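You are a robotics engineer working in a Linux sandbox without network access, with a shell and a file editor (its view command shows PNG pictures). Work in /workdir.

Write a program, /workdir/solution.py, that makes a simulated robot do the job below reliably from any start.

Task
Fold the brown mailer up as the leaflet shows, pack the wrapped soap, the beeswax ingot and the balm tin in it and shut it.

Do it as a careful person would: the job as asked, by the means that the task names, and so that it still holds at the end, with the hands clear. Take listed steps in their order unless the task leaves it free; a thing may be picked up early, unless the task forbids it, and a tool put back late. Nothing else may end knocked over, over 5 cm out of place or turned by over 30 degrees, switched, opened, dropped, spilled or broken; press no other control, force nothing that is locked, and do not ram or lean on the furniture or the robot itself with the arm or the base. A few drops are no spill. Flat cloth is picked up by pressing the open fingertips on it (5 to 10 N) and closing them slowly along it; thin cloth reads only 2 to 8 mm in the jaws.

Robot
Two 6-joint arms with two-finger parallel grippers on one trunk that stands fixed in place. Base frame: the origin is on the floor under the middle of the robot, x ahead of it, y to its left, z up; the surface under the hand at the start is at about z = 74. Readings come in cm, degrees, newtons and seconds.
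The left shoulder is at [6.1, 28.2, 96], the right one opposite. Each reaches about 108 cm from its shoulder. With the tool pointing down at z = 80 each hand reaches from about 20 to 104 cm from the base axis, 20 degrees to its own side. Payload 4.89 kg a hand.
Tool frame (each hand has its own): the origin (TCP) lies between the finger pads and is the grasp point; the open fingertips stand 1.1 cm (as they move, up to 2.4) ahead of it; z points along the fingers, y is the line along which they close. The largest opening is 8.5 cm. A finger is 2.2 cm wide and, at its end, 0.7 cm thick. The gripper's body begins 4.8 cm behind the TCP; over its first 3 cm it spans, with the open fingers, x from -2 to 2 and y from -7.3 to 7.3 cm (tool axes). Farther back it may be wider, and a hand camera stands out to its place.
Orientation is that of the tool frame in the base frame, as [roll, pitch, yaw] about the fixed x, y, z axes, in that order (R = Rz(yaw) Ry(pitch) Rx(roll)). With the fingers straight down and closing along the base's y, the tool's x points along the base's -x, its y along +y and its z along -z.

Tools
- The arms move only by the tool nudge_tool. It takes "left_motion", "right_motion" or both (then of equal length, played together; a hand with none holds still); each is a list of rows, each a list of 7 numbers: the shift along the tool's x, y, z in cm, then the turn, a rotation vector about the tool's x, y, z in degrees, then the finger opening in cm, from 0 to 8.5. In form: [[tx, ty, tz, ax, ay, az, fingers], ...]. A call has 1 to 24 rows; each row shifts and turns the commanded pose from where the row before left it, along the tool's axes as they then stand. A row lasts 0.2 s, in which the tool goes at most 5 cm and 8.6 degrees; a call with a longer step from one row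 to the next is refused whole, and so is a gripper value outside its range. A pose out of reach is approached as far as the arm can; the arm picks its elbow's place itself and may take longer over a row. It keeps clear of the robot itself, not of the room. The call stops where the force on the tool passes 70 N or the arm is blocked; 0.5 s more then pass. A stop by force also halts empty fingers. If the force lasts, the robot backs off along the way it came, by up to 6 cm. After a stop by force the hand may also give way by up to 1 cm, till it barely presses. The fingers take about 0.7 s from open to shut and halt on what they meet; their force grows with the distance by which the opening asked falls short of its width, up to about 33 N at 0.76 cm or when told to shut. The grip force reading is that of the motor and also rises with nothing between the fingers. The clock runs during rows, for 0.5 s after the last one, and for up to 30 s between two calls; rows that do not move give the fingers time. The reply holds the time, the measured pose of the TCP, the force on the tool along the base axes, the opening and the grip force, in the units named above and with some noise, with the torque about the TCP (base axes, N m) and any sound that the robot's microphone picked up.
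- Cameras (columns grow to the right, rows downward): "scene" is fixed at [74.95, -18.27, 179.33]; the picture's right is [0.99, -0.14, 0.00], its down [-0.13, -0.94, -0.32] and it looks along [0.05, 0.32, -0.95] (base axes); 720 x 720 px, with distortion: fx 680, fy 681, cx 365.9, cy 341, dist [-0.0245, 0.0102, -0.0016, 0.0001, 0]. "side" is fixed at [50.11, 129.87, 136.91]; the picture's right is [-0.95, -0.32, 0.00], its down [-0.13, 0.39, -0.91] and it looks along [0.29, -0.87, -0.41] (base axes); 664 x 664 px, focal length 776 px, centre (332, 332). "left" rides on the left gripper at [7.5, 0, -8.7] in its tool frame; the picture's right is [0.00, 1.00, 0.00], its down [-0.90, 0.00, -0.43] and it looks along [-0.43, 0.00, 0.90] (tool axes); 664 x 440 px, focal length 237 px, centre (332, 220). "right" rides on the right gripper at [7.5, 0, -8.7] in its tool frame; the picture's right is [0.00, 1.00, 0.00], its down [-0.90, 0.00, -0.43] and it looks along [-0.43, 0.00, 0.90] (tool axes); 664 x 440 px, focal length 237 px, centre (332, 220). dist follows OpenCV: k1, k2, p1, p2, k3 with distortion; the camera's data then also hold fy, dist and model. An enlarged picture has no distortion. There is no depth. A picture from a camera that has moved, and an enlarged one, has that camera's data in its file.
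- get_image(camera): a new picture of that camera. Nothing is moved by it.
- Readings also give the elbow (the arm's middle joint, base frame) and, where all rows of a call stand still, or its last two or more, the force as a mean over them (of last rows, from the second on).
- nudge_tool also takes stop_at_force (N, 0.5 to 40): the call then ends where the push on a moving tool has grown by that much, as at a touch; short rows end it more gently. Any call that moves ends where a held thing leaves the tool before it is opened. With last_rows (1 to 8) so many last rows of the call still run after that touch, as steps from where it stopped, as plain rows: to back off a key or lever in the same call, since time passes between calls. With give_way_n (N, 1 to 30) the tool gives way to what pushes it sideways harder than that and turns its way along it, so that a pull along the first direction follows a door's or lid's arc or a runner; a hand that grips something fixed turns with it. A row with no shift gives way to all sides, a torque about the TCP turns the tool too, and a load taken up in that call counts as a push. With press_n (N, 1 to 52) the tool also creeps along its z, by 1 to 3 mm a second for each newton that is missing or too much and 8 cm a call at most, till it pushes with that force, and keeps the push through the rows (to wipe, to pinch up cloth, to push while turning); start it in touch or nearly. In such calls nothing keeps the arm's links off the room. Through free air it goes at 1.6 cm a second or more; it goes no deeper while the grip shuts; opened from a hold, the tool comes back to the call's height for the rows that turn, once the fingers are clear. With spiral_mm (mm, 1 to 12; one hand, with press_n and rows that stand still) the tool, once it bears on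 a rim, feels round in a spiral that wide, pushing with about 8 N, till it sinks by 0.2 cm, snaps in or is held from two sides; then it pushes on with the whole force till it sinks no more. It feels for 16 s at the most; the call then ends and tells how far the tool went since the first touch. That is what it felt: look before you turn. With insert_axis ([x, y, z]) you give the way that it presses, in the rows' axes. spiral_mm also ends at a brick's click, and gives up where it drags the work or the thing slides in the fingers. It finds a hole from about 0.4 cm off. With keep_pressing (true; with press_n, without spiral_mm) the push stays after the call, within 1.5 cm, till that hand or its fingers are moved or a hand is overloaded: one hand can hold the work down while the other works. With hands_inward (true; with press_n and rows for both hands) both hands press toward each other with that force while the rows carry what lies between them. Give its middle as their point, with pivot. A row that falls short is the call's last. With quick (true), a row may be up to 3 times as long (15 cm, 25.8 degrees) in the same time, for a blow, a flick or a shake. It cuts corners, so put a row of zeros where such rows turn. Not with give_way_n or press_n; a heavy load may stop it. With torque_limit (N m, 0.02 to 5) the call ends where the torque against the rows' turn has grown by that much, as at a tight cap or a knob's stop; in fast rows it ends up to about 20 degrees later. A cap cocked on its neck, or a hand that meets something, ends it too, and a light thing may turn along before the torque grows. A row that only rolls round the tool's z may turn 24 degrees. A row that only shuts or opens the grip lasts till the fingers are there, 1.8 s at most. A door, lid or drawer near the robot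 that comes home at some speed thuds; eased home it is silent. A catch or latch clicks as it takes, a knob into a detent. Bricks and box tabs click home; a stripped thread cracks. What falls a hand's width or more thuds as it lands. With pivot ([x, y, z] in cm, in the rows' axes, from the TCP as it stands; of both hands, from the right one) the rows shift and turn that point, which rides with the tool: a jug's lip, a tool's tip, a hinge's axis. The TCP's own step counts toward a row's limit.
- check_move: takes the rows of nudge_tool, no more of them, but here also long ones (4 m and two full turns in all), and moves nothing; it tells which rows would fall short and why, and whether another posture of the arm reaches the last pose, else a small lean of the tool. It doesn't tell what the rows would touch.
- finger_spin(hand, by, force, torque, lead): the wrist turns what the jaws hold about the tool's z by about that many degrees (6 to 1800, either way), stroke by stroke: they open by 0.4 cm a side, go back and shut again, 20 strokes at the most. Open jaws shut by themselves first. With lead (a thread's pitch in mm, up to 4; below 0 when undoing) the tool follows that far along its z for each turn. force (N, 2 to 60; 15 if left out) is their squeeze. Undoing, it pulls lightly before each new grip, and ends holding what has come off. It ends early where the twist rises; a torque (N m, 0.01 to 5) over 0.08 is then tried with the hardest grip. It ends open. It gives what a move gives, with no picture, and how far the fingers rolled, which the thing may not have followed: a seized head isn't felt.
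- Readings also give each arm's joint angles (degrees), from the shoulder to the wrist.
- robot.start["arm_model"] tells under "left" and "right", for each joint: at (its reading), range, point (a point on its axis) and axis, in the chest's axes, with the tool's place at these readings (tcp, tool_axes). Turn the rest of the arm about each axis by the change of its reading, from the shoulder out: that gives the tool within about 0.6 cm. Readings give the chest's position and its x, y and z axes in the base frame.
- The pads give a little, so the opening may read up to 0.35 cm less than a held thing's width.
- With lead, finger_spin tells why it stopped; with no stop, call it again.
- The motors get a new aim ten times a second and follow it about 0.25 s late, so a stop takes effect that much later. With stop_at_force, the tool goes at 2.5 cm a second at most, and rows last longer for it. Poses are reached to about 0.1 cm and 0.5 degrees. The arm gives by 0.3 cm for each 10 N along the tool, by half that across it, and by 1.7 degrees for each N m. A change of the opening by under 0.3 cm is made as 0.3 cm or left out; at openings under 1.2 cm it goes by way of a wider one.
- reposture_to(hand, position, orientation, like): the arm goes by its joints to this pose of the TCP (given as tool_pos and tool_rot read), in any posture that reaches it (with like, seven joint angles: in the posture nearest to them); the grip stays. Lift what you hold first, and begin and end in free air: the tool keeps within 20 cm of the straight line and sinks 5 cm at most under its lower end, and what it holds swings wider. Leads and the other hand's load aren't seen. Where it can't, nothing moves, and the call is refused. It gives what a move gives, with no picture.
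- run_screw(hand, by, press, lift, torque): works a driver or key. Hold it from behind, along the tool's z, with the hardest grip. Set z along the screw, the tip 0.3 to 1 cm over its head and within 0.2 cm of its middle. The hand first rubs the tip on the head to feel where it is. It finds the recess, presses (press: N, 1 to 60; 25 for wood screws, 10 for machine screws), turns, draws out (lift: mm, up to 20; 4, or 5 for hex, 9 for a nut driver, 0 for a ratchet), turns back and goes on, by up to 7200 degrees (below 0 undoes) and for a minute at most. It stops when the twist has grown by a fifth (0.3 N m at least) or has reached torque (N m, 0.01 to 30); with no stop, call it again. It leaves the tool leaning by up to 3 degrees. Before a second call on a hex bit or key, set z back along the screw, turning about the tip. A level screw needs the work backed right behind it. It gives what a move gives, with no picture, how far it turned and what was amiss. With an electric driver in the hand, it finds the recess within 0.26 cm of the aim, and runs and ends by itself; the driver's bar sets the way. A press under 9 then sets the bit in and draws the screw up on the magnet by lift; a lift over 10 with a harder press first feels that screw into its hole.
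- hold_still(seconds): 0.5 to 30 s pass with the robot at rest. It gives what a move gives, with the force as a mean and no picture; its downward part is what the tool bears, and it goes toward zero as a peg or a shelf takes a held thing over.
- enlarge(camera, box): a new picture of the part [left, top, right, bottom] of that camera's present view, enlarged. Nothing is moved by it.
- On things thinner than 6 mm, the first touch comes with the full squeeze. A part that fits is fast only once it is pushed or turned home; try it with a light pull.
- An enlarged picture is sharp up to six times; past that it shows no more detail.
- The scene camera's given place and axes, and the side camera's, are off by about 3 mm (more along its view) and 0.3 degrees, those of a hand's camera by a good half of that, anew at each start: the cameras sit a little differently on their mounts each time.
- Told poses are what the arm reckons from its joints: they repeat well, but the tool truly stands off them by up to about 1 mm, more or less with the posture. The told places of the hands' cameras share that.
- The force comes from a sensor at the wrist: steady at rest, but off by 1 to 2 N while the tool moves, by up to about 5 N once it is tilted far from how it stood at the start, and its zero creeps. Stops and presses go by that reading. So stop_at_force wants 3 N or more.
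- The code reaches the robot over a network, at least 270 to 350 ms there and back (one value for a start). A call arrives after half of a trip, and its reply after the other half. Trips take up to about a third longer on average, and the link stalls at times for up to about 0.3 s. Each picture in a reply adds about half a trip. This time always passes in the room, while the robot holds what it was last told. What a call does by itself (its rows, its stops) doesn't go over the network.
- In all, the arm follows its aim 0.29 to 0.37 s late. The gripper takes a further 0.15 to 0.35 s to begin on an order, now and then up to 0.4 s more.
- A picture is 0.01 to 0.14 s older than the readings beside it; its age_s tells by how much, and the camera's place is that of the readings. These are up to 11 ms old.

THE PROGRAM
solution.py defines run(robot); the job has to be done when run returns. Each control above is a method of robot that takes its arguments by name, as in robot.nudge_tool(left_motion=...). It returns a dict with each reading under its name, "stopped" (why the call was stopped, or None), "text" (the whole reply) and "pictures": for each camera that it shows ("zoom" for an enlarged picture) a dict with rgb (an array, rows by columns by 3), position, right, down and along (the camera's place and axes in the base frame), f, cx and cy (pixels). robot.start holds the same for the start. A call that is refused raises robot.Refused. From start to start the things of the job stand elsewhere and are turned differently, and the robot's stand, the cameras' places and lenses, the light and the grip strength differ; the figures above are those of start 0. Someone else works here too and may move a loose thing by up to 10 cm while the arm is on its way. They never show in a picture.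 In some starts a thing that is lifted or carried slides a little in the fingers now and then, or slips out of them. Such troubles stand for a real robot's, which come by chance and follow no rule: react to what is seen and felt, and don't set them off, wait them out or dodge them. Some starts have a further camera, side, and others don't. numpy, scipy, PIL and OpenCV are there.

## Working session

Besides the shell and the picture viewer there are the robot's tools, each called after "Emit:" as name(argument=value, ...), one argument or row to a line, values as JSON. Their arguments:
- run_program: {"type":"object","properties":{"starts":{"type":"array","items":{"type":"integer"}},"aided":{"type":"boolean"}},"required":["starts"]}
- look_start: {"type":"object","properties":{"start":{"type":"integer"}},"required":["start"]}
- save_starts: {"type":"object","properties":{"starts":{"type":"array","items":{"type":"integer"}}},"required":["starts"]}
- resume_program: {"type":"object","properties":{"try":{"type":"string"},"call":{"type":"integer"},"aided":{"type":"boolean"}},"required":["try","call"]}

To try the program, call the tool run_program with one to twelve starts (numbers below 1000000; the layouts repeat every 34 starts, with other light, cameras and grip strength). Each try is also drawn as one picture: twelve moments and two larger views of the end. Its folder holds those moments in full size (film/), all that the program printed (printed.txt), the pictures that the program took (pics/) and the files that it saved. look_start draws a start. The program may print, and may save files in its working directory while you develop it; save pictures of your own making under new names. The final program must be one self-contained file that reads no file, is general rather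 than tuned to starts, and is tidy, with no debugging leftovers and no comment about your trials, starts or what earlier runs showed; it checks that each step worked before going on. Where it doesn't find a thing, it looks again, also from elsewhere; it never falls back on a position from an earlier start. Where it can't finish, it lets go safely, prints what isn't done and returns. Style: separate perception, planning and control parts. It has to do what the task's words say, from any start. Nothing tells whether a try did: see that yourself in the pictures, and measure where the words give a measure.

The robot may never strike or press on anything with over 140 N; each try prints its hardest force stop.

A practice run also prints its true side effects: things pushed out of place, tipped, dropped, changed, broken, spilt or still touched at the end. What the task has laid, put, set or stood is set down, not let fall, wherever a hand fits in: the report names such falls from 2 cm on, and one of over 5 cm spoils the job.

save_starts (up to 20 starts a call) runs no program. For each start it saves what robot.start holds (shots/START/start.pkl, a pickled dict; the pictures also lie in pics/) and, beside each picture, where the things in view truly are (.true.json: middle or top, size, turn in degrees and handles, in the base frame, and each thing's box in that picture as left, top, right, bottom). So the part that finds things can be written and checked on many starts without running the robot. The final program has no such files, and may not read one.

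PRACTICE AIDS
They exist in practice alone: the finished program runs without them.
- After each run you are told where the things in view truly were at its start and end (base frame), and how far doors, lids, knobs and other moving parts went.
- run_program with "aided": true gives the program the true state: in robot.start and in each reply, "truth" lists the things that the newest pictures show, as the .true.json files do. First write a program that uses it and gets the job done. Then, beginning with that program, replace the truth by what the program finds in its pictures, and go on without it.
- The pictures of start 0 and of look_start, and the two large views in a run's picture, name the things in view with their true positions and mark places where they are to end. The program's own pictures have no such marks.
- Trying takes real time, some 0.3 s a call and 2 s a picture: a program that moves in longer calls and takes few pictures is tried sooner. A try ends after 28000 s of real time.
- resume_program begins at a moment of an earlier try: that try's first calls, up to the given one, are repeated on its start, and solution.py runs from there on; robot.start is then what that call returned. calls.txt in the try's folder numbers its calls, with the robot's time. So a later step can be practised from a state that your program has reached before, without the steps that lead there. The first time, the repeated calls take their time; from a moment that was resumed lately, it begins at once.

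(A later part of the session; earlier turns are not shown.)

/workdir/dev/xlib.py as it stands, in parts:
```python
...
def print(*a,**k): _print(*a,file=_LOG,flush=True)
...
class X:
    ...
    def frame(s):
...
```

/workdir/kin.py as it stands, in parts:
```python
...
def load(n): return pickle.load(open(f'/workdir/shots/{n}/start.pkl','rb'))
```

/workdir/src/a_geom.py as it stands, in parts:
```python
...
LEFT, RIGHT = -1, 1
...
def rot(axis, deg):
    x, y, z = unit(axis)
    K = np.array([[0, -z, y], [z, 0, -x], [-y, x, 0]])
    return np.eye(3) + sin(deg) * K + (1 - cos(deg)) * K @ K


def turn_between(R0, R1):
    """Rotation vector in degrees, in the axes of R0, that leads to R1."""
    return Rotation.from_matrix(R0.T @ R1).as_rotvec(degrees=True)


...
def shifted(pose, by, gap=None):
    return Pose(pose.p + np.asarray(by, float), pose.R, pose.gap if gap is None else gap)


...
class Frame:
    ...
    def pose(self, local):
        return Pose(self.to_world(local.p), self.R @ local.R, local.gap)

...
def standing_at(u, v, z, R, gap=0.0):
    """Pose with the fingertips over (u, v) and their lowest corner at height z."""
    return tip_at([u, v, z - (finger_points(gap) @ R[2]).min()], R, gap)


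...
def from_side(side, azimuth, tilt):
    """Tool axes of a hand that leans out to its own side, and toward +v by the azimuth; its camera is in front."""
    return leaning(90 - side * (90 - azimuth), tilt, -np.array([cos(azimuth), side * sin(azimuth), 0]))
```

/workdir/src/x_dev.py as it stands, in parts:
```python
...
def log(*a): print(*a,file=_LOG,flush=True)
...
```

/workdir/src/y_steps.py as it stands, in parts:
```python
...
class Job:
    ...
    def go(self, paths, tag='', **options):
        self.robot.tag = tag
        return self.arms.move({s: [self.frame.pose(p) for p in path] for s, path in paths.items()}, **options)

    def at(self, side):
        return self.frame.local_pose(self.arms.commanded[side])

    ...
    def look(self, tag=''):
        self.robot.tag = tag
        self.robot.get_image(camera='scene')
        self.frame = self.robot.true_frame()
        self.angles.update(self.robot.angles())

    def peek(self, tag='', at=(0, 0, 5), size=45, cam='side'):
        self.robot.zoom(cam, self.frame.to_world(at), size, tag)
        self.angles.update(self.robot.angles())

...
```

```bash
cd /workdir; python3 -c "
import pickle
s=pickle.load(open('shots/33/start.pkl','rb'))
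print(s['arm_model']['left'])
"; head -22 runs/032_start33/log.txt 2>/dev/null | cut -c1-200 || true; ./lg 032 +1 200 | head -42
```

```text
{'at': [3.48, 18.98, 0.0, 88.21, 107.23, 90.02, 3.37], 'range': [[-170.0, 170.0], [-95.0, 112.0], [0.0, 0.0], [2.0, 164.0], [-66.0, 273.0], [-170.0, 170.0], [-175.0, 175.0]], 'point': [[6.0, 42.0, 0.0], [5.16, 28.23, 0.0], [5.16, 28.23, 0.0], [19.75, 40.46, 40.19], [57.13, 38.19, 28.61], [56.36, 25.51, 28.61], [66.35, 24.9, 18.61]], 'axis': [[0.0, 0.0, -1.0], [0.0608, 0.9982, 0.0], [0.0, 0.0, 0.0], [0.0608, 0.9982, 0.0], [-0.0608, -0.9982, 0.0], [0.9982, -0.0608, 0.0007], [-0.0008, -0.0003, 1.0]], 'slides': [False, False, False, False, False, False, False], 'tcp': [66.36, 24.91, 4.41], 'tool_axes': [[-1.0, 0.0019, -0.0008], [0.0019, 1.0, 0.0003], [0.0008, 0.0003, -1.0]]}
[1] resume LOOK scene ([61.3, 21.9, 74.1], -91.0, 0) front=76.0 Lfear=84.6 back=72.9 Lbear=82.6 Rinner=1.3 Rtop=1.3 Rfear=84.1 Router=42.9 Rbear=82.3
[2] roll t=225.3  | l [-3.56  0.11  0.18] F[-1.2 -5.7 42.1] g7.56/21 p3 | r [10.51  0.39  9.64] F[2.5 0.1 1.9] g8.57/0 p30
[3]  t=227.2  | l [-3.56  0.12  0.18] F[-1.6 -5.5 42.2] g7.56/22 p3 | r [9.11 0.31 8.07] F[2.  0.8 2.9] g8.57/0 p32
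[4] holder to ears t=228.5 stopped in row 3 (left hand): the held thing left the tool; the commanded pose is now the measured one | l [-3.6  -0.05  6.94] F[-0.7 -0.3  0.3] g6.97/0 p3
[5]  t=234.2  | l [-9.34  0.05  8.72] F[ 0.3  0.1 -0.5] g8.37/0 p-28
[6]  LOOK scene ([61.4, 22.3, 74.1], -91.0, 0) Rtop=54.5 Rinner=11.0 Router=92.8 Lfear=84.4 Rbear=103.8 Lbear=82.4 Rfear=102.2
[7] press t=238.8  | l [-9.45  0.1   7.2 ] F[ 0.3  0.7 12. ] g5.6/0 p-30
[8]  LOOK scene ([61.4, 22.3, 74.1], -91.0, 0) Rtop=58.9 Rinner=10.1 Lfear=78.7 Router=90.3 Lbear=78.2 Rbear=90.0 Rfear=90.0
[9] roll in t=245.4 stopped in row 23 (right hand): the held thing left the tool; the commanded pose is now the measured one | l [-9.42  0.05  7.32] F[-0.2 -0.4  4.6] g5.57/0 p-30 | r [8.82 0.   2.78]
[10]  t=246.6  | l [-9.43  0.06  7.39] F[-0.2  0.1  5.9] g5.49/0 p-30 | r [8.73 0.03 2.76] F[ 1.4 -1.5  3. ] g3.56/2 p39
[11]  LOOK side ([61.4, 22.3, 74.1], -91.0, 0) Rinner=78.6 Router=90.3 Rtop=71.1 Rfear=89.9 Rbear=89.9 Lfear=80.0 Lbear=78.5 front=89.5
[12]  LOOK side ([61.4, 22.3, 74.1], -91.0, 0) Rinner=78.5 Router=90.3 Rtop=71.1 Rfear=89.9 Rbear=90.0 Lfear=80.0 Lbear=78.5 front=89.5
[13] squeeze t=250.4  | l [-9.47  0.07  7.4 ] F[-1.3 -0.   6.5] g5.49/0 p-30 | r [10.06  0.04  2.21] F[ 1.9 -0.7  0.1] g0.92/30 p38
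[14]  LOOK side ([61.4, 22.3, 74.2], -91.0, 0) Rinner=110.2 Router=90.0 Rtop=69.9 Rfear=89.6 Rbear=89.6 Lfear=79.0 Lbear=78.1 front=89.4
[15] pry t=253.8  | l [-9.47  0.07  7.39] F[-0.2  0.7  6.8] g5.49/0 p-30 | r [10.5  -0.03  2.18] F[ 5.4 -4.2  8.5] g2.52/25 p42
[16]  LOOK side ([61.4, 22.5, 74.2], -91.0, 0) Rinner=107.8 Router=90.4 Rtop=72.3 Rfear=90.0 Rbear=90.0 Lfear=80.9 Lbear=80.0 Louter=0.7 front=89.4
[17] loose t=257.2  | l [-9.44  0.08  7.35] F[-0.2  0.4  6. ] g5.49/0 p-30 | r [9.93 0.01 8.52] F[ 0.3 -0.3  0.4] g4.03/0 p38
[18] above t=259.4  | l [-9.45  0.06  7.35] F[-0.3 -0.2  6.6] g5.49/0 p-30 | r [10.   -0.09  8.52] F[-0.2 -0.1  0.7] g0.0/21 p38
[19]  LOOK side ([61.5, 22.1, 74.2], -91.0, 0) Rinner=64.1 Lfear=73.2 Lbear=73.2 Rtop=42.3 Louter=0.7 Rfear=87.3 Router=52.9 Rbear=85.9
[20] seat t=263.0 TOUCH | l [-9.5   0.08  7.34] F[-0.5 -1.4  4.7] g5.49/0 p-30 | r [9.72 0.01 7.3 ] F[ 0.5 -0.9  3.8] g0.0/21 p38
[21]  LOOK side ([61.5, 22.1, 74.1], -91.0, 0) Rinner=76.3 Lfear=71.9 Lbear=72.2 Rtop=42.5 Rfear=89.2 Router=53.1 Rbear=91.7 Louter=0.7
[22] away t=265.2  | l [-17.52   0.1   11.28] F[ 0.  -0.4 -1. ] g5.49/0 p-36 | r [20.01 -4.03 13.93] F[-0.3 -0.   0.2] g0.0/22 p32
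/workdir/runs/032_start33
[1] resume LOOK scene ([61.3, 21.9, 74.1], -91.0, 0) front=76.0 Lfear=84.6 back=72.9 Lbear=82.6 Rinner=1.3 Rtop=1.3 Rfear=84.1 Router=42.9 Rbear=82.3
[2] roll t=225.3 | l [-3.56 0.11 0.18] F[-1.2 -5.7 42.1] g7.56/21 p3 | r [10.51 0.39 9.64] F[2.5 0.1 1.9] g8.57/0 p30
[3] t=227.2 | l [-3.56 0.12 0.18] F[-1.6 -5.5 42.2] g7.56/22 p3 | r [9.11 0.31 8.07] F[2. 0.8 2.9] g8.57/0 p32
[4] holder to ears t=228.5 stopped in row 3 (left hand): the held thing left the tool; the commanded pose is now the measured one | l [-3.6 -0.05 6.94] F[-0.7 -0.3 0.3] g6.97/0 p3
[5] t=234.2 | l [-9.34 0.05 8.72] F[ 0.3 0.1 -0.5] g8.37/0 p-28
[6] LOOK scene ([61.4, 22.3, 74.1], -91.0, 0) Rtop=54.5 Rinner=11.0 Router=92.8 Lfear=84.4 Rbear=103.8 Lbear=82.4 Rfear=102.2
[7] press t=238.8 | l [-9.45 0.1 7.2 ] F[ 0.3 0.7 12. ] g5.6/0 p-30
[8] LOOK scene ([61.4, 22.3, 74.1], -91.0, 0) Rtop=58.9 Rinner=10.1 Lfear=78.7 Router=90.3 Lbear=78.2 Rbear=90.0 Rfear=90.0
[9] roll in t=245.4 stopped in row 23 (right hand): the held thing left the tool; the commanded pose is now the measured one | l [-9.42 0.05 7.32] F[-0.2 -0.4 4.6] g5.57/0 p-30 | r [8.82 0. 2.78] F[0.
[10] t=246.6 | l [-9.43 0.06 7.39] F[-0.2 0.1 5.9] g5.49/0 p-30 | r [8.73 0.03 2.76] F[ 1.4 -1.5 3. ] g3.56/2 p39
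[11] LOOK side ([61.4, 22.3, 74.1], -91.0, 0) Rinner=78.6 Router=90.3 Rtop=71.1 Rfear=89.9 Rbear=89.9 Lfear=80.0 Lbear=78.5 front=89.5
[12] LOOK side ([61.4, 22.3, 74.1], -91.0, 0) Rinner=78.5 Router=90.3 Rtop=71.1 Rfear=89.9 Rbear=90.0 Lfear=80.0 Lbear=78.5 front=89.5
[13] squeeze t=250.4 | l [-9.47 0.07 7.4 ] F[-1.3 -0. 6.5] g5.49/0 p-30 | r [10.06 0.04 2.21] F[ 1.9 -0.7 0.1] g0.92/30 p38
[14] LOOK side ([61.4, 22.3, 74.2], -91.0, 0) Rinner=110.2 Router=90.0 Rtop=69.9 Rfear=89.6 Rbear=89.6 Lfear=79.0 Lbear=78.1 front=89.4
[15] pry t=253.8 | l [-9.47 0.07 7.39] F[-0.2 0.7 6.8] g5.49/0 p-30 | r [10.5 -0.03 2.18] F[ 5.4 -4.2 8.5] g2.52/25 p42
[16] LOOK side ([61.4, 22.5, 74.2], -91.0, 0) Rinner=107.8 Router=90.4 Rtop=72.3 Rfear=90.0 Rbear=90.0 Lfear=80.9 Lbear=80.0 Louter=0.7 front=89.4
[17] loose t=257.2 | l [-9.44 0.08 7.35] F[-0.2 0.4 6. ] g5.49/0 p-30 | r [9.93 0.01 8.52] F[ 0.3 -0.3 0.4] g4.03/0 p38
[18] above t=259.4 | l [-9.45 0.06 7.35] F[-0.3 -0.2 6.6] g5.49/0 p-30 | r [10. -0.09 8.52] F[-0.2 -0.1 0.7] g0.0/21 p38
[19] LOOK side ([61.5, 22.1, 74.2], -91.0, 0) Rinner=64.1 Lfear=73.2 Lbear=73.2 Rtop=42.3 Louter=0.7 Rfear=87.3 Router=52.9 Rbear=85.9
[20] seat t=263.0 TOUCH | l [-9.5 0.08 7.34] F[-0.5 -1.4 4.7] g5.49/0 p-30 | r [9.72 0.01 7.3 ] F[ 0.5 -0.9 3.8] g0.0/21 p38
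[21] LOOK side ([61.5, 22.1, 74.1], -91.0, 0) Rinner=76.3 Lfear=71.9 Lbear=72.2 Rtop=42.5 Rfear=89.2 Router=53.1 Rbear=91.7 Louter=0.7
[22] away t=265.2 | l [-17.52 0.1 11.28] F[ 0. -0.4 -1. ] g5.49/0 p-36 | r [20.01 -4.03 13.93] F[-0.3 -0. 0.2] g0.0/22 p32
[23] LOOK side ([61.5, 22.1, 74.1], -91.0, 0) Lfear=71.8 Rtop=41.7 Lbear=72.0 Rinner=62.9 Rfear=84.2 Router=52.6
[24] LOOK scene ([61.5, 22.1, 74.1], -91.0, 0) Lfear=71.8 Rtop=41.7 Lbear=72.0 Rinner=62.9 Rfear=84.2 Router=52.6
[25] out t=269.4 | l [-26.08 -6.03 12.36] F[0.8 0.3 0. ] g0.0/24 p-43
[26] to hold t=272.4 | r [ 2.96 -0.05 1.4 ] F[-0.5 -0.5 0.4] g5.99/0 p38
[27] hold t=275.3 | r [ 2.95 -0.01 0.16] F[ 6. -8.4 32.5] g6.36/12 p38
[28] LOOK scene ([61.5, 22.1, 74.1], -91.0, 0) front=82.0 back=79.3 Rfear=84.2 Rbear=82.3 Router=49.2 Rinner=62.8 Rtop=41.6 Lfear=71.8 Lbear=72.0
[29] under strip t=279.0 | l [-22.89 -6.52 -1.87] F[0.7 0.4 0.2] g0.0/24 p-47 | r [ 2.91 -0. 0.16] F[ 6.7 -8.4 32.8] g6.36/13 p38
[30] lift strip t=283.4 | l [-10.88 -6.02 12.79] F[-1.5 -4. -2.4] g0.0/24 p-21 | r [2.81 0.26 0.12] F[ 1. -1.6 31.1] g6.36/12 p39
[31] strip up LOOK side ([61.8, 22.3, 74.1], -93.0, 0) front=76.8 Linner=3.5 back=73.6 Rfear=84.1 Rbear=82.3 Router=49.1 Ltop=4.4 Rinner=62.8 Lfear=88.7 Rtop=41.6 Louter=87.0
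[32] ease strip t=286.5 | l [-22.88 -5.9 8.39] F[0.6 0.7 1.2] g0.0/24 p-43 | r [2.81 0.26 0.12] F[ 2. -2. 31.4] g6.36/12 p39
[33] strip free LOOK scene ([61.8, 22.3, 74.1], -93.0, 0) front=76.8 back=73.6 Rfear=84.1 Rbear=82.3 Router=49.1 Linner=1.3 Rinner=62.8 Rtop=41.6 Ltop=1.3 Lfear=84.7 Lbear=82.7
[34] roll t=292.7 | l [-10.99 0.41 10.38] F[-1.7 0.3 1.5] g8.57/0 p-16 | r [2.95 0.06 0.11] F[ 1.6 -1.3 31.1] g6.36/13 p39
[35] t=294.8 | l [-9.2 0.35 8.46] F[-1.2 0.9 1.9] g8.51/0 p-12 | r [2.95 0.06 0.12] F[ 1.4 -1.3 31.1] g6.36/12 p39
[36] holder away t=296.1 stopped in row 3 (right hand): the held thing left the tool; the commanded pose is now the measured one | r [ 3.14 -0.23 6.93] F[-0.4 -0.5 -0.2] g5.88/0 p38
[37] t=298.4 | r [18.05 -4. 12.95] F[-0.2 -0.6 0.4] g5.21/0 p33
[38] LOOK scene ([61.8, 22.2, 74.1], -93.0, 0) Ltop=49.9 Linner=11.8 Louter=93.3 Lbear=103.5 Lfear=103.9 Rinner=62.6 Rtop=41.5 Rfear=84.0 front=76.6 back=73.6
[39] roll in t=305.4 | l [-8.42 0.19 4.79] F[ 9.6 -2.4 36. ] g4.09/17 p-4
[40] LOOK side ([61.9, 22.1, 74.1], -93.0, 0) Ltop=23.2 Linner=106.8 Louter=89.4 Lfear=89.7 Lbear=89.4 Rinner=62.4 Rtop=41.3 front=76.4 back=74.3 Rfear=83.9
[41] squeeze t=308.8 | l [-9.64 0.28 4.31] F[12.3 1.8 36.7] g3.75/26 p-5
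```

```bash
cd /workdir; cat >> src/y_steps.py <<'EOF'


def astride(s, z, gap, lean, offset=0.0):
    """Hand astride a side wall, leaning toward the front, the lowest corner of its fingertips at height z."""
    return standing_at(s * (9.98 + offset), np.interp(lean, (15, 30), (1.0, 2.5)), z, rot(U, lean) @ from_side(s, 0, 0), gap)
EOF
cat > src/e21.py <<'EOF'
def main(j):
    r=j.robot; j.look('resume'); s=RIGHT
    j.arms.commanded[s]=j.arms.commanded[s]._replace(gap=3.5)
    j.go({s:[astride(s,2.6,2.6,15,-0.8),astride(s,2.6,2.0,25,-0.55),astride(s,2.6,2.0,25,-0.55)]},'lean')
    j.peek('', (s*9,0,4),24)
    j.go({s:[astride(s,0.5,2.0,25,-0.55)]},'down',speed=.2,stop_at_force=12)
    j.peek('', (s*9,0,4),24)
    z=j.at(s)
    j.go({s:[shifted(z,(s*0.55*k,0,0),gap=2.0-1.5*k) for k in (.25,.5,.75,1,1,1)]},'close')
    j.peek('', (s*9,0,4),24)
    j.go({s:[shifted(j.at(s),(0,0,-.6))]*3},'press',speed=.2)
    j.peek('', (s*9,0,4),24)
    j.go({s:[j.at(s)._replace(gap=1.4)]*4},'loosen')
    j.peek('', (s*9,0,4),24)
    for lean in (10,15,20,25,30,35):
        for x in (0,3,6):
            p=j.frame.pose(shifted(astride(LEFT,1.0,1.0,lean),(0,x,0))); a=j.arms.commanded[LEFT]
            rep=r._r.check_move(left_motion=[[*map(float,a.R.T@(p.p-a.p)),*map(float,turn_between(a.R,p.R)),1.0]])
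            log(lean,x,rep['text'][:200])
EOF
./mk e21
```

```text
(no output)
```

Emit:
resume_program(
  try="032_start33",
  call=96,
  aided=true,
)

```text
start 33: the program ran to its end; ended at 269 s after 30 calls; force stops 0; side effects: order box left front ear is still touched; order box right inner is still touched; picture: runs/034_start33/film.png
truly, at the start (base frame, cm): brown mailer middle [73.3, 28.8, 74.1], turned -97.0 degrees; wrapped soap middle [89.6, -13.8, 75.8], turned -15.0 degrees; brown mailer inside top [73.7, 28.8, 74.3], turned -97.0 degrees; beeswax ingot middle [87.5, -21.7, 75.7], turned -15.0 degrees; balm tin middle [85.5, -29.7, 75.7], turned -15.0 degrees; brown mailer front wall middle [63.6, 30.0, 74.1], turned to 0.0 degrees (shut 90.0, open 0.0); brown mailer right front ear middle [62.2, 17.2, 74.1], turned to -0.0 degrees (shut 90.0, open 0.0); brown mailer right outer wall middle [71.7, 15.2, 74.1], turned to 0.0 degrees (shut 90.0, open 0.0); brown mailer right wall top middle [71.3, 11.5, 74.1], turned to 0.0 degrees (shut 90.0, open 0.0); brown mailer back wall middle [83.0, 27.7, 74.1], turned to -0.0 degrees (shut 90.0, open 0.0); brown mailer right inner wall middle [70.8, 7.8, 74.1], turned to 0.0 degrees (shut 90.0, open 0.0); brown mailer left front ear middle [65.2, 42.8, 74.1], turned to -0.0 degrees (shut 90.0, open 0.0); brown mailer right back ear middle [81.4, 14.9, 74.1], turned to 0.0 degrees (shut 90.0, open 0.0); brown mailer left outer wall middle [74.9, 42.5, 74.1], turned to 0.0 degrees (shut 90.0, open 0.0); brown mailer left wall top middle [75.3, 46.2, 74.1], turned to 0.0 degrees (shut 90.0, open 0.0); brown mailer left back ear middle [84.4, 40.5, 74.1], turned to 0.0 degrees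 (shut 90.0, open 0.0)
truly, at the end (base frame, cm): brown mailer middle [62.4, 22.4, 74.2], turned -89.0 degrees; wrapped soap middle [89.6, -13.8, 75.8], turned -15.0 degrees; brown mailer inside top [62.8, 22.4, 74.3], turned -89.0 degrees; beeswax ingot middle [87.5, -21.7, 75.7], turned -15.0 degrees; balm tin middle [85.5, -29.7, 75.7], turned -15.0 degrees; brown mailer right inner wall middle [62.5, 12.9, 77.8], turned to 108.9 degrees (shut 90.0, open 0.0); brown mailer right outer wall middle [62.5, 12.1, 77.6], turned to 89.8 degrees (shut 90.0, open 0.0); brown mailer right wall top middle [62.5, 12.4, 81.1], turned to 68.8 degrees (shut 90.0, open 0.0); brown mailer right front ear middle [58.8, 12.4, 77.6], turned to 89.6 degrees (shut 90.0, open 0.0); brown mailer right back ear middle [66.4, 12.5, 77.7], turned to 89.6 degrees (shut 90.0, open 0.0); brown mailer left front ear middle [58.5, 33.2, 77.5], turned to 72.4 degrees (shut 90.0, open 0.0); brown mailer left back ear middle [66.2, 32.9, 77.7], turned to 81.9 degrees (shut 90.0, open 0.0); brown mailer left outer wall middle [62.3, 36.2, 74.2], turned to 0.0 degrees (shut 90.0, open 0.0); brown mailer left wall top middle [62.2, 39.9, 74.2], turned to 0.0 degrees (shut 90.0, open 0.0); brown mailer left lid wing middle [70.2, 34.3, 87.2], turned to 0.0 degrees (shut 90.0, open 0.0); brown mailer front wall middle [55.8, 22.4, 77.5], turned to 87.3 degrees (shut 90.0, open 0.0)
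truly, parts that move: brown mailer front wall turns from 90 (shut) to 0 (open) degrees: 0 at the start, 0 to 90.7 on the way, 87.3 at the end; brown mailer right front ear turns from 90 (shut) to 0 (open) degrees: -0 at the start, -0 to 90 on the way, 89.6 at the end; brown mailer right outer wall turns from 90 (shut) to 0 (open) degrees: 0 at the start, 0 to 90.3 on the way, 89.8 at the end; brown mailer right wall top turns from 90 (shut) to 0 (open) degrees: 0 at the start, 0 to 74.8 on the way, 68.8 at the end; brown mailer back wall turns from 90 (shut) to 0 (open) degrees: -0 at the start, -0 to -0 on the way, -0 at the end; brown mailer right inner wall turns from 90 (shut) to 0 (open) degrees: 0 at the start, 0 to 110.9 on the way, 108.9 at the end; brown mailer left front ear turns from 90 (shut) to 0 (open) degrees: -0 at the start, -0 to 80 on the way, 72.4 at the end; brown mailer right back ear turns from 90 (shut) to 0 (open) degrees: 0 at the start, 0 to 90 on the way, 89.6 at the end
```

```bash
cd /workdir; ./lg 034 +1 260
```

```text
/workdir/runs/034_start33
[1] resume LOOK scene ([61.4, 22.3, 74.1], -91.0, 0) Rinner=78.5 Router=90.3 Rtop=71.1 Rfear=90.0 Rbear=90.0 Lfear=80.0 Lbear=78.5 front=89.5
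[2] lean t=250.3 | l [-9.41 0.06 7.39] F[-0.4 0.1 7. ] g5.43/0 p-30 | r [9.53 2.01 2.99] F[ 2.8 -1.3 1.2] g1.93/2 p39
[3] LOOK side ([62.2, 22.4, 74.2], -87.0, 0) Rinner=93.5 Rtop=74.2 Router=90.3 Rfear=90.0 Rbear=90.0 Lfear=75.8 Lbear=80.9
[4] LOOK side ([62.2, 22.4, 74.2], -87.0, 0) Rinner=93.5 Rtop=74.2 Router=90.3 Rfear=90.0 Rbear=90.0 Lfear=75.8 Lbear=80.9
[5] down t=254.4 TOUCH | r [9.42 2.03 1.78] F[ 1.1 -0.3 1.2] g1.88/2 p39
[6] LOOK side ([62.2, 22.5, 74.2], -88.0, 0) Rinner=95.8 Router=90.0 Rtop=74.7 Rfear=89.7 Rbear=89.7 Lfear=76.2 Lbear=81.7 front=88.2
[7] close t=257.0 | r [9.9 1.95 1.8 ] F[-2.2 -2. 0.2] g0.95/16 p39
[8] LOOK side ([62.4, 22.5, 74.2], -89.0, 0) Rinner=110.9 Router=90.0 Rtop=69.2 Rfear=89.6 Rbear=89.6 Lfear=73.1 Lbear=81.9 front=87.3
[9] press t=259.4 | r [9.91 1.95 1.78] F[-0.5 -4.2 11.3] g0.95/16 p39
[10] LOOK side ([62.4, 22.5, 74.1], -89.0, 0) Rinner=110.9 Router=90.0 Rtop=69.2 Rfear=89.6 Rbear=89.6 Lfear=72.8 Lbear=81.9 front=87.3
[11] loosen t=263.2 | r [9.98 1.93 1.78] F[-1.3 -1.1 0.6] g1.37/0 p39
[12] LOOK side ([62.4, 22.4, 74.2], -89.0, 0) Rinner=109.0 Router=89.8 Rtop=68.8 Rfear=89.6 Rbear=89.6 Lfear=72.5 Lbear=81.9 front=87.3
10 0 every row is in reach
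10 3 every row is in reach
10 6 every row is in reach
15 0 every row is in reach
15 3 every row is in reach
15 6 every row is in reach
20 0 every row is in reach
20 3 every row is in reach
20 6 every row is in reach
25 0 every row is in reach
25 3 every row is in reach
25 6 every row is in reach
30 0 every row is in reach
30 3 every row is in reach
30 6 every row is in reach
35 0 every row is in reach
35 3 every row is in reach
35 6 every row is in reach
```

```bash
cd /workdir; ls runs/034_start33/pics; cat mont.py; python3 mont.py 034 zoom 3 640
```

```text
127_zoom.json
127_zoom.png
128_scene.json
128_scene.png
130_side.json
130_side.png
131_zoom.json
131_zoom.png
133_zoom.json
133_zoom.png
135_zoom.json
135_zoom.png
137_zoom.json
137_zoom.png
140_zoom.json
140_zoom.png
import sys,glob
from PIL import Image,ImageDraw
def mont(files,out='pics/m.png',cols=4,w=400):
    ims=[Image.open(f).convert('RGB') for f in files]
    cols=min(cols,len(ims)); rows=(len(ims)+cols-1)//cols
    h=max(int(i.height*w/i.width) for i in ims)
    W=Image.new('RGB',(cols*w,rows*h))
    for k,(i,f) in enumerate(zip(ims,files)):
        i=i.resize((w,int(i.height*w/i.width)),Image.LANCZOS); ImageDraw.Draw(i).text((3,3),f.split('/')[-1][:-4],fill=(255,0,0))
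        W.paste(i,((k%cols)*w,(k//cols)*h))
    W.save(out)
if __name__=='__main__':
    run=sorted(glob.glob(f'runs/{sys.argv[1]}*'))[-1]
    fs=[f for f in sorted(glob.glob(run+'/pics/*.png')) if '/000_' not in f]
    sel=sys.argv[2] if len(sys.argv)>2 else ':'
    if ':' in sel: fs=eval(f'fs[{sel}]')
    else: fs=[fs[int(i)] for i in sel.split(',')]
    print(run,[f.split('/')[-1][:-4] for f in fs])
    mont(fs,cols=int(sys.argv[3]) if len(sys.argv)>3 else 4,w=int(sys.argv[4]) if len(sys.argv)>4 else 400)Traceback (most recent call last):
  File "/workdir/mont.py", line 17, in <module>
    else: fs=[fs[int(i)] for i in sel.split(',')]
                 ~~~^^^
ValueError: invalid literal for int() with base 10: 'zoom'
```

View /workdir/pics/m.png

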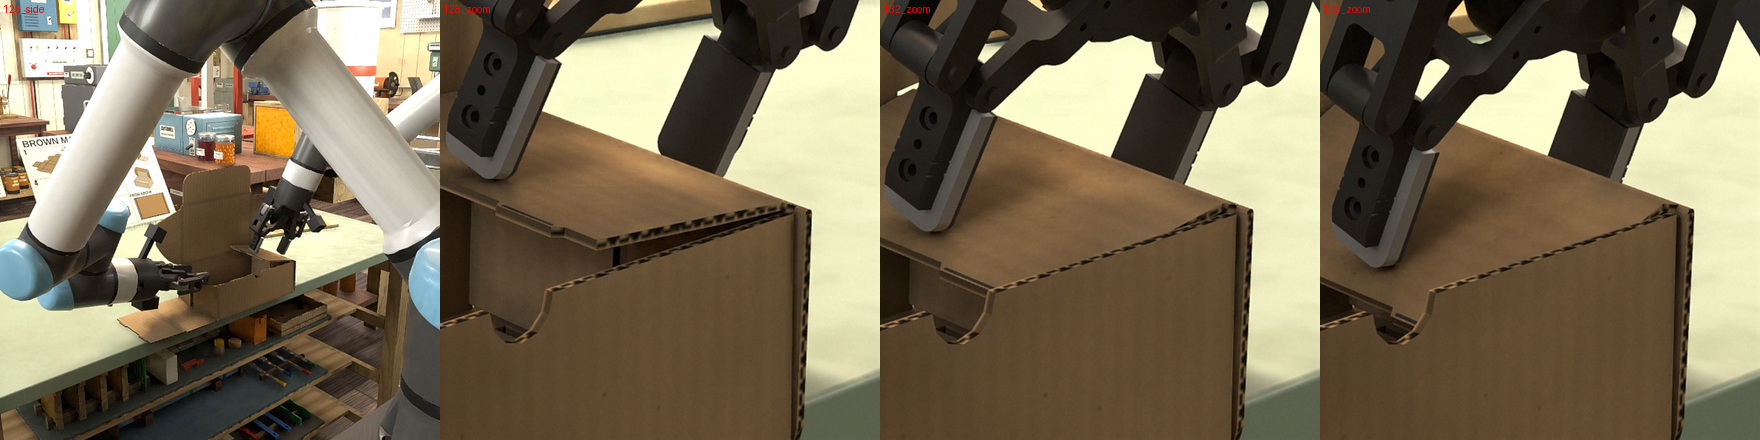

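```bash
cd /workdir; python3 mont.py 034 3: 3 620
```

```text
runs/034_start33 ['131_zoom', '133_zoom', '135_zoom', '137_zoom', '140_zoom']
```

View /workdir/pics/m.png

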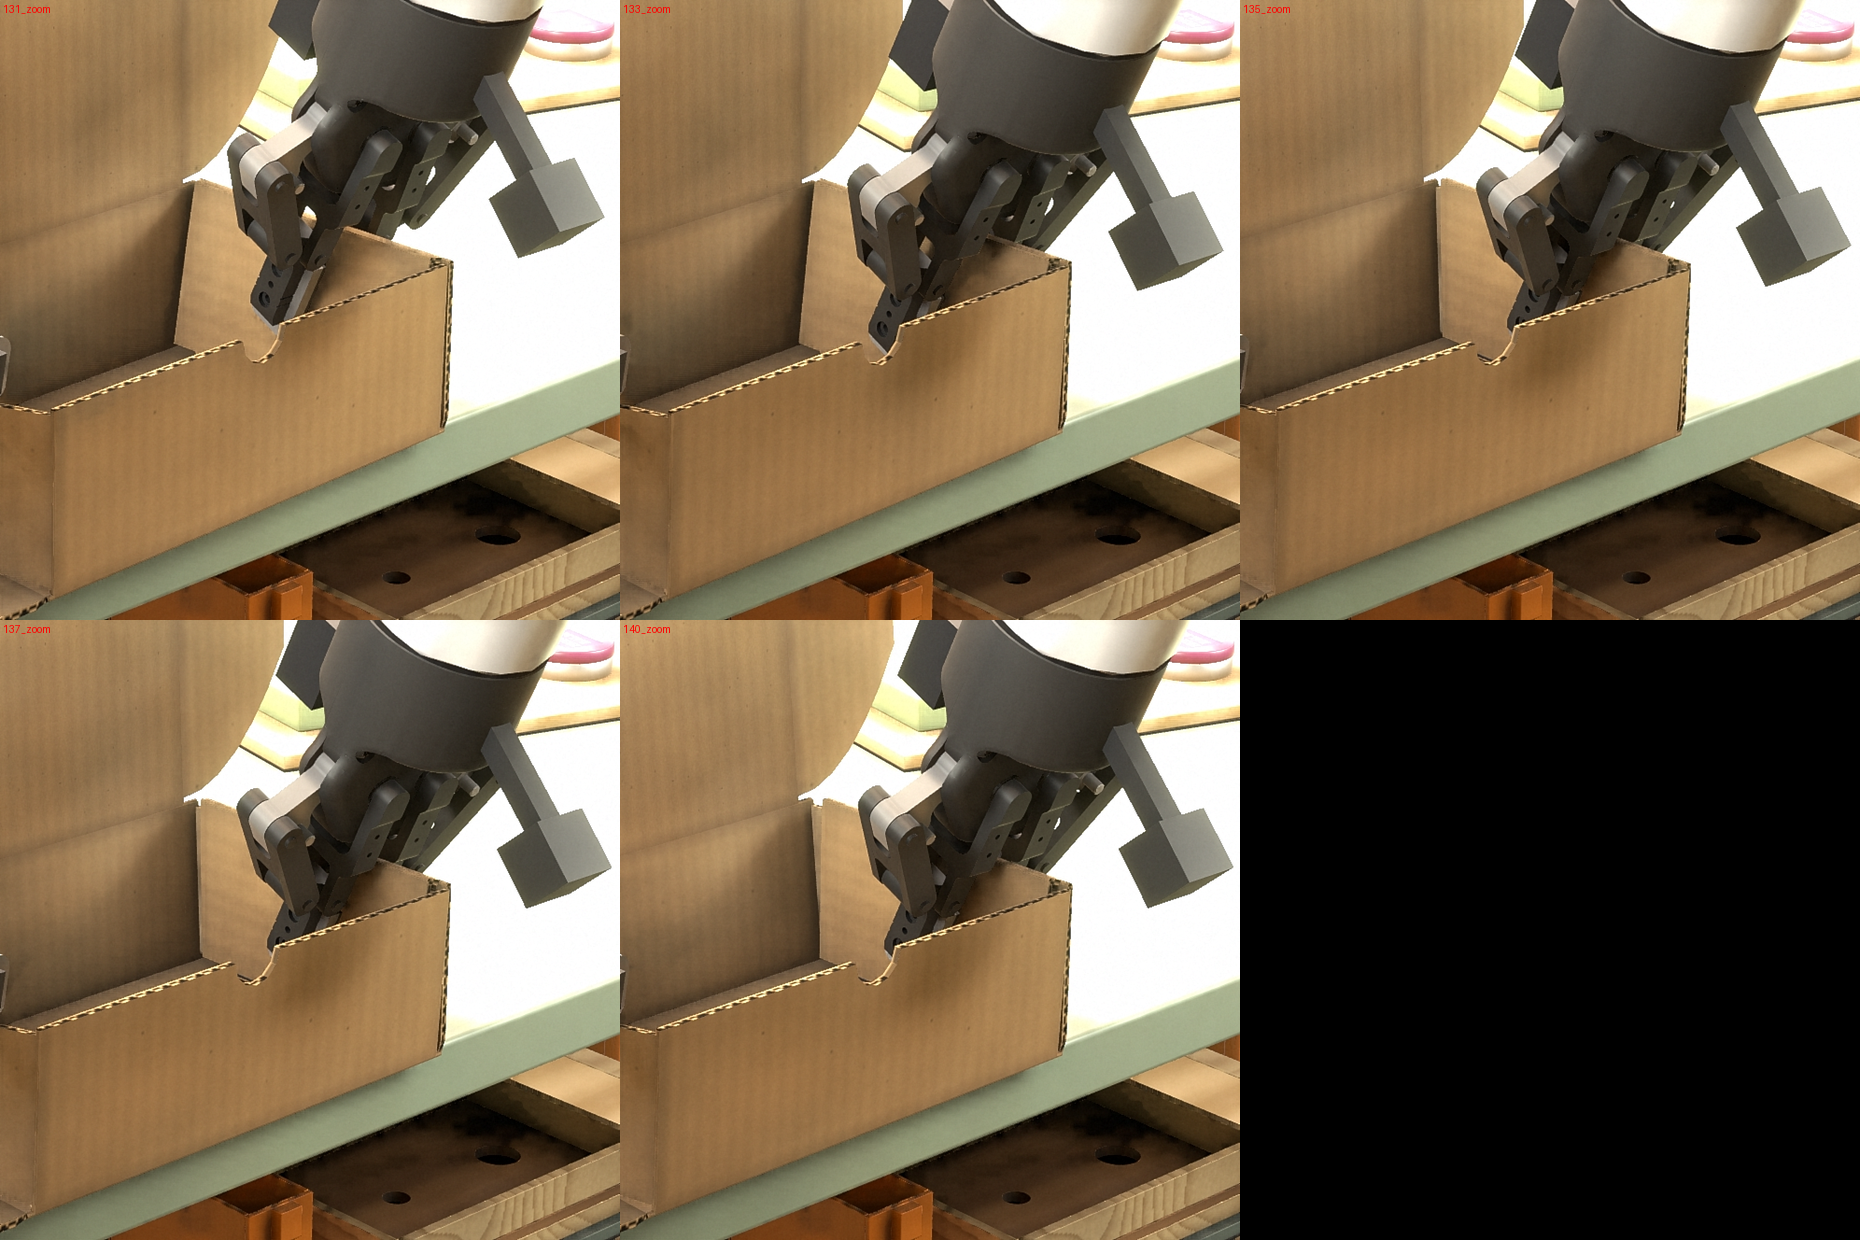

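```bash
cd /workdir; tail -3 runs/034_start33/calls.txt; cat > src/e21.py <<'EOF'
def main(j):
    r=j.robot; j.look('resume'); s=RIGHT
    p=j.at(s)._replace(gap=1.4)
    for dz in (.3,.6,.9):
        j.go({s:[shifted(p,(0,0,-dz))]*3},f'press {dz}',speed=.2)
        j.peek('', (s*9,0,4),24)
    j.go({s:[j.at(s)._replace(gap=0)]*4},'close')
    j.peek('', (s*9,0,4),24)
    j.go({s:[shifted(j.at(s),(0,0,-.5))]*3},'press',speed=.2)
    j.peek('', (s*9,0,4),24)
EOF
./mk e21
```

```text
124 268.4 s check_move
125 268.6 s check_move
126 268.9 s check_move
```

Emit:
resume_program(
  try="034_start33",
  call=108,
  aided=true,
)

```text
start 33: the program ran to its end; ended at 276 s after 12 calls; force stops 0; side effects: order box left front ear is still touched; order box right side is still touched; order box right roll is still touched; order box right inner is still touched; picture: runs/035_start33/film.png
truly, at the start (base frame, cm): brown mailer middle [73.3, 28.8, 74.1], turned -97.0 degrees; wrapped soap middle [89.6, -13.8, 75.8], turned -15.0 degrees; brown mailer inside top [73.7, 28.8, 74.3], turned -97.0 degrees; beeswax ingot middle [87.5, -21.7, 75.7], turned -15.0 degrees; balm tin middle [85.5, -29.7, 75.7], turned -15.0 degrees; brown mailer front wall middle [63.6, 30.0, 74.1], turned to 0.0 degrees (shut 90.0, open 0.0); brown mailer right front ear middle [62.2, 17.2, 74.1], turned to -0.0 degrees (shut 90.0, open 0.0); brown mailer right outer wall middle [71.7, 15.2, 74.1], turned to 0.0 degrees (shut 90.0, open 0.0); brown mailer right wall top middle [71.3, 11.5, 74.1], turned to 0.0 degrees (shut 90.0, open 0.0); brown mailer back wall middle [83.0, 27.7, 74.1], turned to -0.0 degrees (shut 90.0, open 0.0); brown mailer right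 inner wall middle [70.8, 7.8, 74.1], turned to 0.0 degrees (shut 90.0, open 0.0); brown mailer left front ear middle [65.2, 42.8, 74.1], turned to -0.0 degrees (shut 90.0, open 0.0); brown mailer right back ear middle [81.4, 14.9, 74.1], turned to 0.0 degrees (shut 90.0, open 0.0); brown mailer left outer wall middle [74.9, 42.5, 74.1], turned to 0.0 degrees (shut 90.0, open 0.0); brown mailer left wall top middle [75.3, 46.2, 74.1], turned to 0.0 degrees (shut 90.0, open 0.0); brown mailer left back ear middle [84.4, 40.5, 74.1], turned to 0.0 degrees (shut 90.0, open 0.0)
truly, at the end (base frame, cm): brown mailer middle [62.4, 22.4, 74.1], turned -89.0 degrees; wrapped soap middle [89.6, -13.8, 75.8], turned -15.0 degrees; brown mailer inside top [62.8, 22.4, 74.3], turned -89.0 degrees; beeswax ingot middle [87.5, -21.7, 75.7], turned -15.0 degrees; balm tin middle [85.5, -29.7, 75.7], turned -15.0 degrees; brown mailer right outer wall middle [62.5, 12.1, 77.6], turned to 90.0 degrees (shut 90.0, open 0.0); brown mailer right inner wall middle [62.5, 12.7, 77.8], turned to 108.6 degrees (shut 90.0, open 0.0); brown mailer right front ear middle [58.8, 12.3, 77.6], turned to 89.6 degrees (shut 90.0, open 0.0); brown mailer right wall top middle [62.5, 12.4, 81.1], turned to 71.5 degrees (shut 90.0, open 0.0); brown mailer right back ear middle [66.4, 12.4, 77.7], turned to 89.7 degrees (shut 90.0, open 0.0); brown mailer left front ear middle [58.5, 33.3, 77.5], turned to 71.3 degrees (shut 90.0, open 0.0); brown mailer left back ear middle [66.3, 32.8, 77.7], turned to 81.9 degrees (shut 90.0, open 0.0); brown mailer left outer wall middle [62.3, 36.1, 74.2], turned to 0.0 degrees (shut 90.0, open 0.0); brown mailer left wall top middle [62.2, 39.9, 74.2], turned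 to 0.0 degrees (shut 90.0, open 0.0); brown mailer left lid wing middle [70.2, 34.2, 87.2], turned to 0.0 degrees (shut 90.0, open 0.0); brown mailer front wall middle [55.9, 22.3, 77.5], turned to 87.2 degrees (shut 90.0, open 0.0)
truly, parts that move: brown mailer front wall turns from 90 (shut) to 0 (open) degrees: 0 at the start, 0 to 90.7 on the way, 87.2 at the end; brown mailer right front ear turns from 90 (shut) to 0 (open) degrees: -0 at the start, -0 to 90 on the way, 89.6 at the end; brown mailer right outer wall turns from 90 (shut) to 0 (open) degrees: 0 at the start, 0 to 90.3 on the way, 90 at the end; brown mailer right wall top turns from 90 (shut) to 0 (open) degrees: 0 at the start, 0 to 74.8 on the way, 71.5 at the end; brown mailer back wall turns from 90 (shut) to 0 (open) degrees: -0 at the start, -0 to -0 on the way, -0 at the end; brown mailer right inner wall turns from 90 (shut) to 0 (open) degrees: 0 at the start, 0 to 110.9 on the way, 108.6 at the end; brown mailer left front ear turns from 90 (shut) to 0 (open) degrees: -0 at the start, -0 to 80 on the way, 71.3 at the end; brown mailer right back ear turns from 90 (shut) to 0 (open) degrees: 0 at the start, 0 to 90 on the way, 89.7 at the end
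```

```bash
cd /workdir; ./lg 035 +1 260
```

```text
/workdir/runs/035_start33
[1] resume LOOK scene ([62.4, 22.4, 74.1], -89.0, 0) Rinner=108.9 Router=89.8 Rtop=68.8 Rfear=89.6 Rbear=89.6 Lfear=72.5 Lbear=81.9 front=87.3
[2] press 0.3 t=265.9 | r [10.16 0.7 1.1 ] F[ 0.5 -0.9 5.5] g1.37/0 p39
[3] LOOK side ([62.4, 22.4, 74.1], -89.0, 0) Router=89.9 Rinner=109.3 Rfear=89.6 Rtop=69.3 Rbear=89.6 Lfear=72.4 Lbear=81.9 front=87.3
[4] LOOK side ([62.4, 22.4, 74.1], -89.0, 0) Router=89.9 Rinner=109.3 Rfear=89.6 Rtop=69.3 Rbear=89.6 Lfear=72.4 Lbear=81.9 front=87.3
[5] press 0.6 t=268.5 | r [10.14 0.69 1.06] F[ 1.2 -1.8 10.7] g1.37/1 p39
[6] LOOK side ([62.4, 22.4, 74.1], -89.0, 0) Router=89.9 Rinner=109.3 Rfear=89.6 Rtop=69.3 Rbear=89.7 Lfear=72.4 Lbear=81.9 front=87.3
[7] press 0.9 t=270.7 | r [10.1 0.68 1.05] F[ 2.3 -3.2 16.5] g1.37/0 p39
[8] LOOK side ([62.4, 22.4, 74.1], -89.0, 0) Router=90.1 Rinner=109.2 Rfear=89.7 Rtop=69.4 Rbear=89.9 Lfear=72.4 Lbear=81.9 front=87.2
[9] close t=273.3 | r [10.11 0.68 1.06] F[ 0.7 -2.7 15.1] g0.95/30 p39
[10] LOOK side ([62.4, 22.4, 74.1], -89.0, 0) Router=90.0 Rinner=109.2 Rfear=89.6 Rtop=70.9 Rbear=89.6 Lfear=71.3 Lbear=81.9 front=87.2
[11] press t=275.7 | r [10.1 0.69 1.05] F[ 4.1 -2.7 24.1] g0.95/30 p39
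[12] LOOK side ([62.4, 22.4, 74.1], -89.0, 0) Router=90.1 Rinner=108.7 Rfear=89.7 Rtop=71.4 Rbear=89.7 Lfear=71.3 Lbear=81.9 front=87.2
```

```bash
cd /workdir; cat > src/e21.py <<'EOF'
def main(j):
    r=j.robot; j.look('resume'); s=RIGHT
    p=j.at(s)
    j.go({s:[shifted(p,(0,0,0.15),gap=0)]*4},'close')
    j.peek('', (s*9,0,4),24)
    for g in (0.9,0.97,1.04):
        j.go({s:[shifted(p,(0,0,0.15),gap=g)]*4},f'gap {g}')
        j.peek('', (s*9,0,4),24)
        j.go({s:[shifted(p,(0,0,-1.3),gap=g)]*3},f'press',speed=.3)
        j.peek('', (s*9,0,4),24)
        if 'click' in j.arms.reading['text']: break
    j.go({s:[shifted(p,(0,0,-2.2),gap=g)]*3},f'press hard',speed=.3)
    j.peek('', (s*9,0,4),24)
    j.go({s:[shifted(p,(0,0,0.15),gap=g),shifted(p,(0,0,0.15),gap=3),shifted(p,(0,0,0.15),gap=3)]},f'open')
    j.peek('', (s*9,0,4),24)
EOF
./mk e21
```

```text
(no output)
```

Emit:
resume_program(
  try="034_start33",
  call=108,
  aided=true,
)

```text
start 33: the program ran to its end; ended at 288 s after 20 calls; force stops 0; side effects: order box left front ear is still touched; picture: runs/036_start33/film.png
truly, at the start (base frame, cm): brown mailer middle [73.3, 28.8, 74.1], turned -97.0 degrees; wrapped soap middle [89.6, -13.8, 75.8], turned -15.0 degrees; brown mailer inside top [73.7, 28.8, 74.3], turned -97.0 degrees; beeswax ingot middle [87.5, -21.7, 75.7], turned -15.0 degrees; balm tin middle [85.5, -29.7, 75.7], turned -15.0 degrees; brown mailer front wall middle [63.6, 30.0, 74.1], turned to 0.0 degrees (shut 90.0, open 0.0); brown mailer right front ear middle [62.2, 17.2, 74.1], turned to -0.0 degrees (shut 90.0, open 0.0); brown mailer right outer wall middle [71.7, 15.2, 74.1], turned to 0.0 degrees (shut 90.0, open 0.0);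 brown mailer right wall top middle [71.3, 11.5, 74.1], turned to 0.0 degrees (shut 90.0, open 0.0); brown mailer back wall middle [83.0, 27.7, 74.1], turned to -0.0 degrees (shut 90.0, open 0.0); brown mailer right inner wall middle [70.8, 7.8, 74.1], turned to 0.0 degrees (shut 90.0, open 0.0); brown mailer left front ear middle [65.2, 42.8, 74.1], turned to -0.0 degrees (shut 90.0, open 0.0); brown mailer right back ear middle [81.4, 14.9, 74.1], turned to 0.0 degrees (shut 90.0, open 0.0); brown mailer left outer wall middle [74.9, 42.5, 74.1], turned to 0.0 degrees (shut 90.0, open 0.0); brown mailer left wall top middle [75.3, 46.2, 74.1], turned to 0.0 degrees (shut 90.0, open 0.0); brown mailer left back ear middle [84.4, 40.5, 74.1], turned to 0.0 degrees (shut 90.0, open 0.0)
truly, at the end (base frame, cm): brown mailer middle [62.3, 22.3, 74.1], turned -89.0 degrees; wrapped soap middle [89.6, -13.8, 75.8], turned -15.0 degrees; brown mailer inside top [62.7, 22.3, 74.3], turned -89.0 degrees; beeswax ingot middle [87.5, -21.7, 75.7], turned -15.0 degrees; balm tin middle [85.5, -29.7, 75.7], turned -15.0 degrees; brown mailer right inner wall middle [62.4, 12.6, 77.6], turned to 87.8 degrees (shut 90.0, open 0.0); brown mailer right outer wall middle [62.4, 11.9, 77.6], turned to 89.6 degrees (shut 90.0, open 0.0); brown mailer right wall top middle [62.4, 12.3, 80.9], turned to 91.6 degrees (shut 90.0, open 0.0); brown mailer right front ear middle [58.9, 12.2, 77.5], turned to 89.6 degrees (shut 90.0, open 0.0); brown mailer right back ear middle [66.1, 12.3, 77.5], turned to 89.6 degrees (shut 90.0, open 0.0); brown mailer left front ear middle [58.4, 33.2, 77.5], turned to 69.3 degrees (shut 90.0, open 0.0); brown mailer left back ear middle [65.9, 32.7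, 77.5], turned to 81.6 degrees (shut 90.0, open 0.0); brown mailer left outer wall middle [62.2, 36.0, 74.2], turned to 0.6 degrees (shut 90.0, open 0.0); brown mailer left lid wing middle [69.1, 34.1, 87.3], turned to 0.0 degrees (shut 90.0, open 0.0); brown mailer left wall top middle [62.1, 39.8, 74.2], turned to 0.0 degrees (shut 90.0, open 0.0); brown mailer front wall middle [55.9, 22.2, 77.5], turned to 88.9 degrees (shut 90.0, open 0.0)
truly, parts that move: brown mailer front wall turns from 90 (shut) to 0 (open) degrees: 0 at the start, 0 to 88.9 on the way, 88.9 at the end; brown mailer right front ear turns from 90 (shut) to 0 (open) degrees: -0 at the start, -0 to 89.8 on the way, 89.6 at the end; brown mailer right outer wall turns from 90 (shut) to 0 (open) degrees: 0 at the start, 0 to 90.2 on the way, 89.6 at the end; brown mailer right wall top turns from 90 (shut) to 0 (open) degrees: 0 at the start, 0 to 92 on the way, 91.6 at the end; brown mailer back wall turns from 90 (shut) to 0 (open) degrees: -0 at the start, -0 to -0 on the way, -0 at the end; brown mailer right inner wall turns from 90 (shut) to 0 (open) degrees: 0 at the start, 0 to 110.9 on the way, 87.8 at the end; brown mailer left front ear turns from 90 (shut) to 0 (open) degrees: -0 at the start, -0 to 72.5 on the way, 69.3 at the end; brown mailer right back ear turns from 90 (shut) to 0 (open) degrees: 0 at the start, 0 to 89.8 on the way, 89.6 at the end
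```

```bash
cd /workdir; ./lg 036 +1 260
```

```text
/workdir/runs/036_start33
[1] resume LOOK scene ([62.4, 22.4, 74.1], -89.0, 0) Rinner=108.9 Router=89.8 Rtop=68.8 Rfear=89.6 Rbear=89.6 Lfear=72.5 Lbear=81.9 front=87.3
[2] close t=265.9 | r [10.14 0.7 1.49] F[-1.2 -2.1 4.7] g0.95/29 p39
[3] LOOK side ([62.4, 22.4, 74.1], -89.0, 0) Rinner=110.6 Router=90.0 Rtop=69.5 Rfear=89.6 Rbear=89.6 Lfear=71.9 Lbear=81.9 front=87.4
[4] LOOK side ([62.4, 22.4, 74.2], -90.0, 0) Rinner=110.6 Router=90.0 Rtop=69.5 Rfear=89.6 Rbear=89.6 Lfear=71.8 Lbear=81.9 front=87.4
[5] gap 0.9 t=269.2 | r [10.13 0.65 1.34] F[-1.5 -1.2 0.6] g0.95/3 p39
[6] LOOK side ([62.4, 22.4, 74.2], -90.0, 0) Router=90.0 Rinner=110.9 Rfear=89.6 Rtop=69.1 Rbear=89.7 Lfear=71.7 Lbear=81.9 front=87.5
[7] press t=271.9 | r [10.12 0.65 0.97] F[ 2.6 -3.9 20.5] g0.95/4 p39
[8] LOOK side ([62.4, 22.4, 74.1], -90.0, 0) Router=90.0 Rinner=100.4 Rfear=89.6 Rtop=79.9 Rbear=89.6 Lfear=71.7 Lbear=81.9 front=87.3
[9] gap 0.97 t=274.1 | r [10.21 0.72 1.33] F[-0.6 -0.9 -0.5] g1.01/4 p39
[10] LOOK side ([62.4, 22.3, 74.3], -89.0, 1) Router=89.7 Rinner=100.1 Rfear=89.6 Rtop=80.1 Rbear=89.6 Lfear=70.8 Lbear=81.9 Louter=0.8 front=87.9
[11] press t=276.9 | r [10.13 0.72 0.95] F[ 4. -3.1 20. ] g1.01/4 p39
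[12] LOOK side ([62.4, 22.3, 74.1], -89.0, 0) Router=90.2 Rinner=100.1 Rfear=89.8 Rtop=80.1 Rbear=89.8 Lfear=70.4 Lbear=81.6 Louter=0.7 front=88.3
[13] gap 1.04 t=279.8 | r [10.14 0.68 1.44] F[-1.2 -0.8 0.6] g1.09/1 p39
[14] LOOK side ([62.4, 22.3, 74.1], -89.0, 0) Rinner=99.8 Router=89.7 Rfear=89.6 Rtop=79.5 Rbear=89.6 Lfear=70.2 Lbear=81.6 Louter=0.7 front=88.5
[15] press t=282.5 | r [10.1 0.67 0.91] F[ 2. -2.7 19.6] g1.12/1 p39
[16] LOOK side ([62.4, 22.3, 74.1], -89.0, 0) Router=89.9 Rinner=95.3 Rfear=89.6 Rtop=84.1 Rbear=89.6 Lfear=70.1 Lbear=81.6 Louter=0.7 front=88.5
[17] press hard t=284.9 | r [10.07 0.65 0.78] F[ 2.9 -5. 36.1] g1.12/1 p39
[18] LOOK side ([62.4, 22.3, 74.1], -89.0, 0) Rinner=88.3 Router=90.1 Rfear=89.7 Rtop=92.0 Rbear=89.7 Lfear=70.1 Lbear=81.6 front=88.5
[19] open t=287.3 | r [10.18 0.63 1.49] F[-0.3 -0.3 0.6] g3.05/0 p39
[20] LOOK side ([62.3, 22.3, 74.1], -89.0, 0) Rinner=87.8 Router=89.6 Rtop=91.6 Rfear=89.6 Rbear=89.6 Lfear=69.3 Lbear=81.6 front=88.9
```

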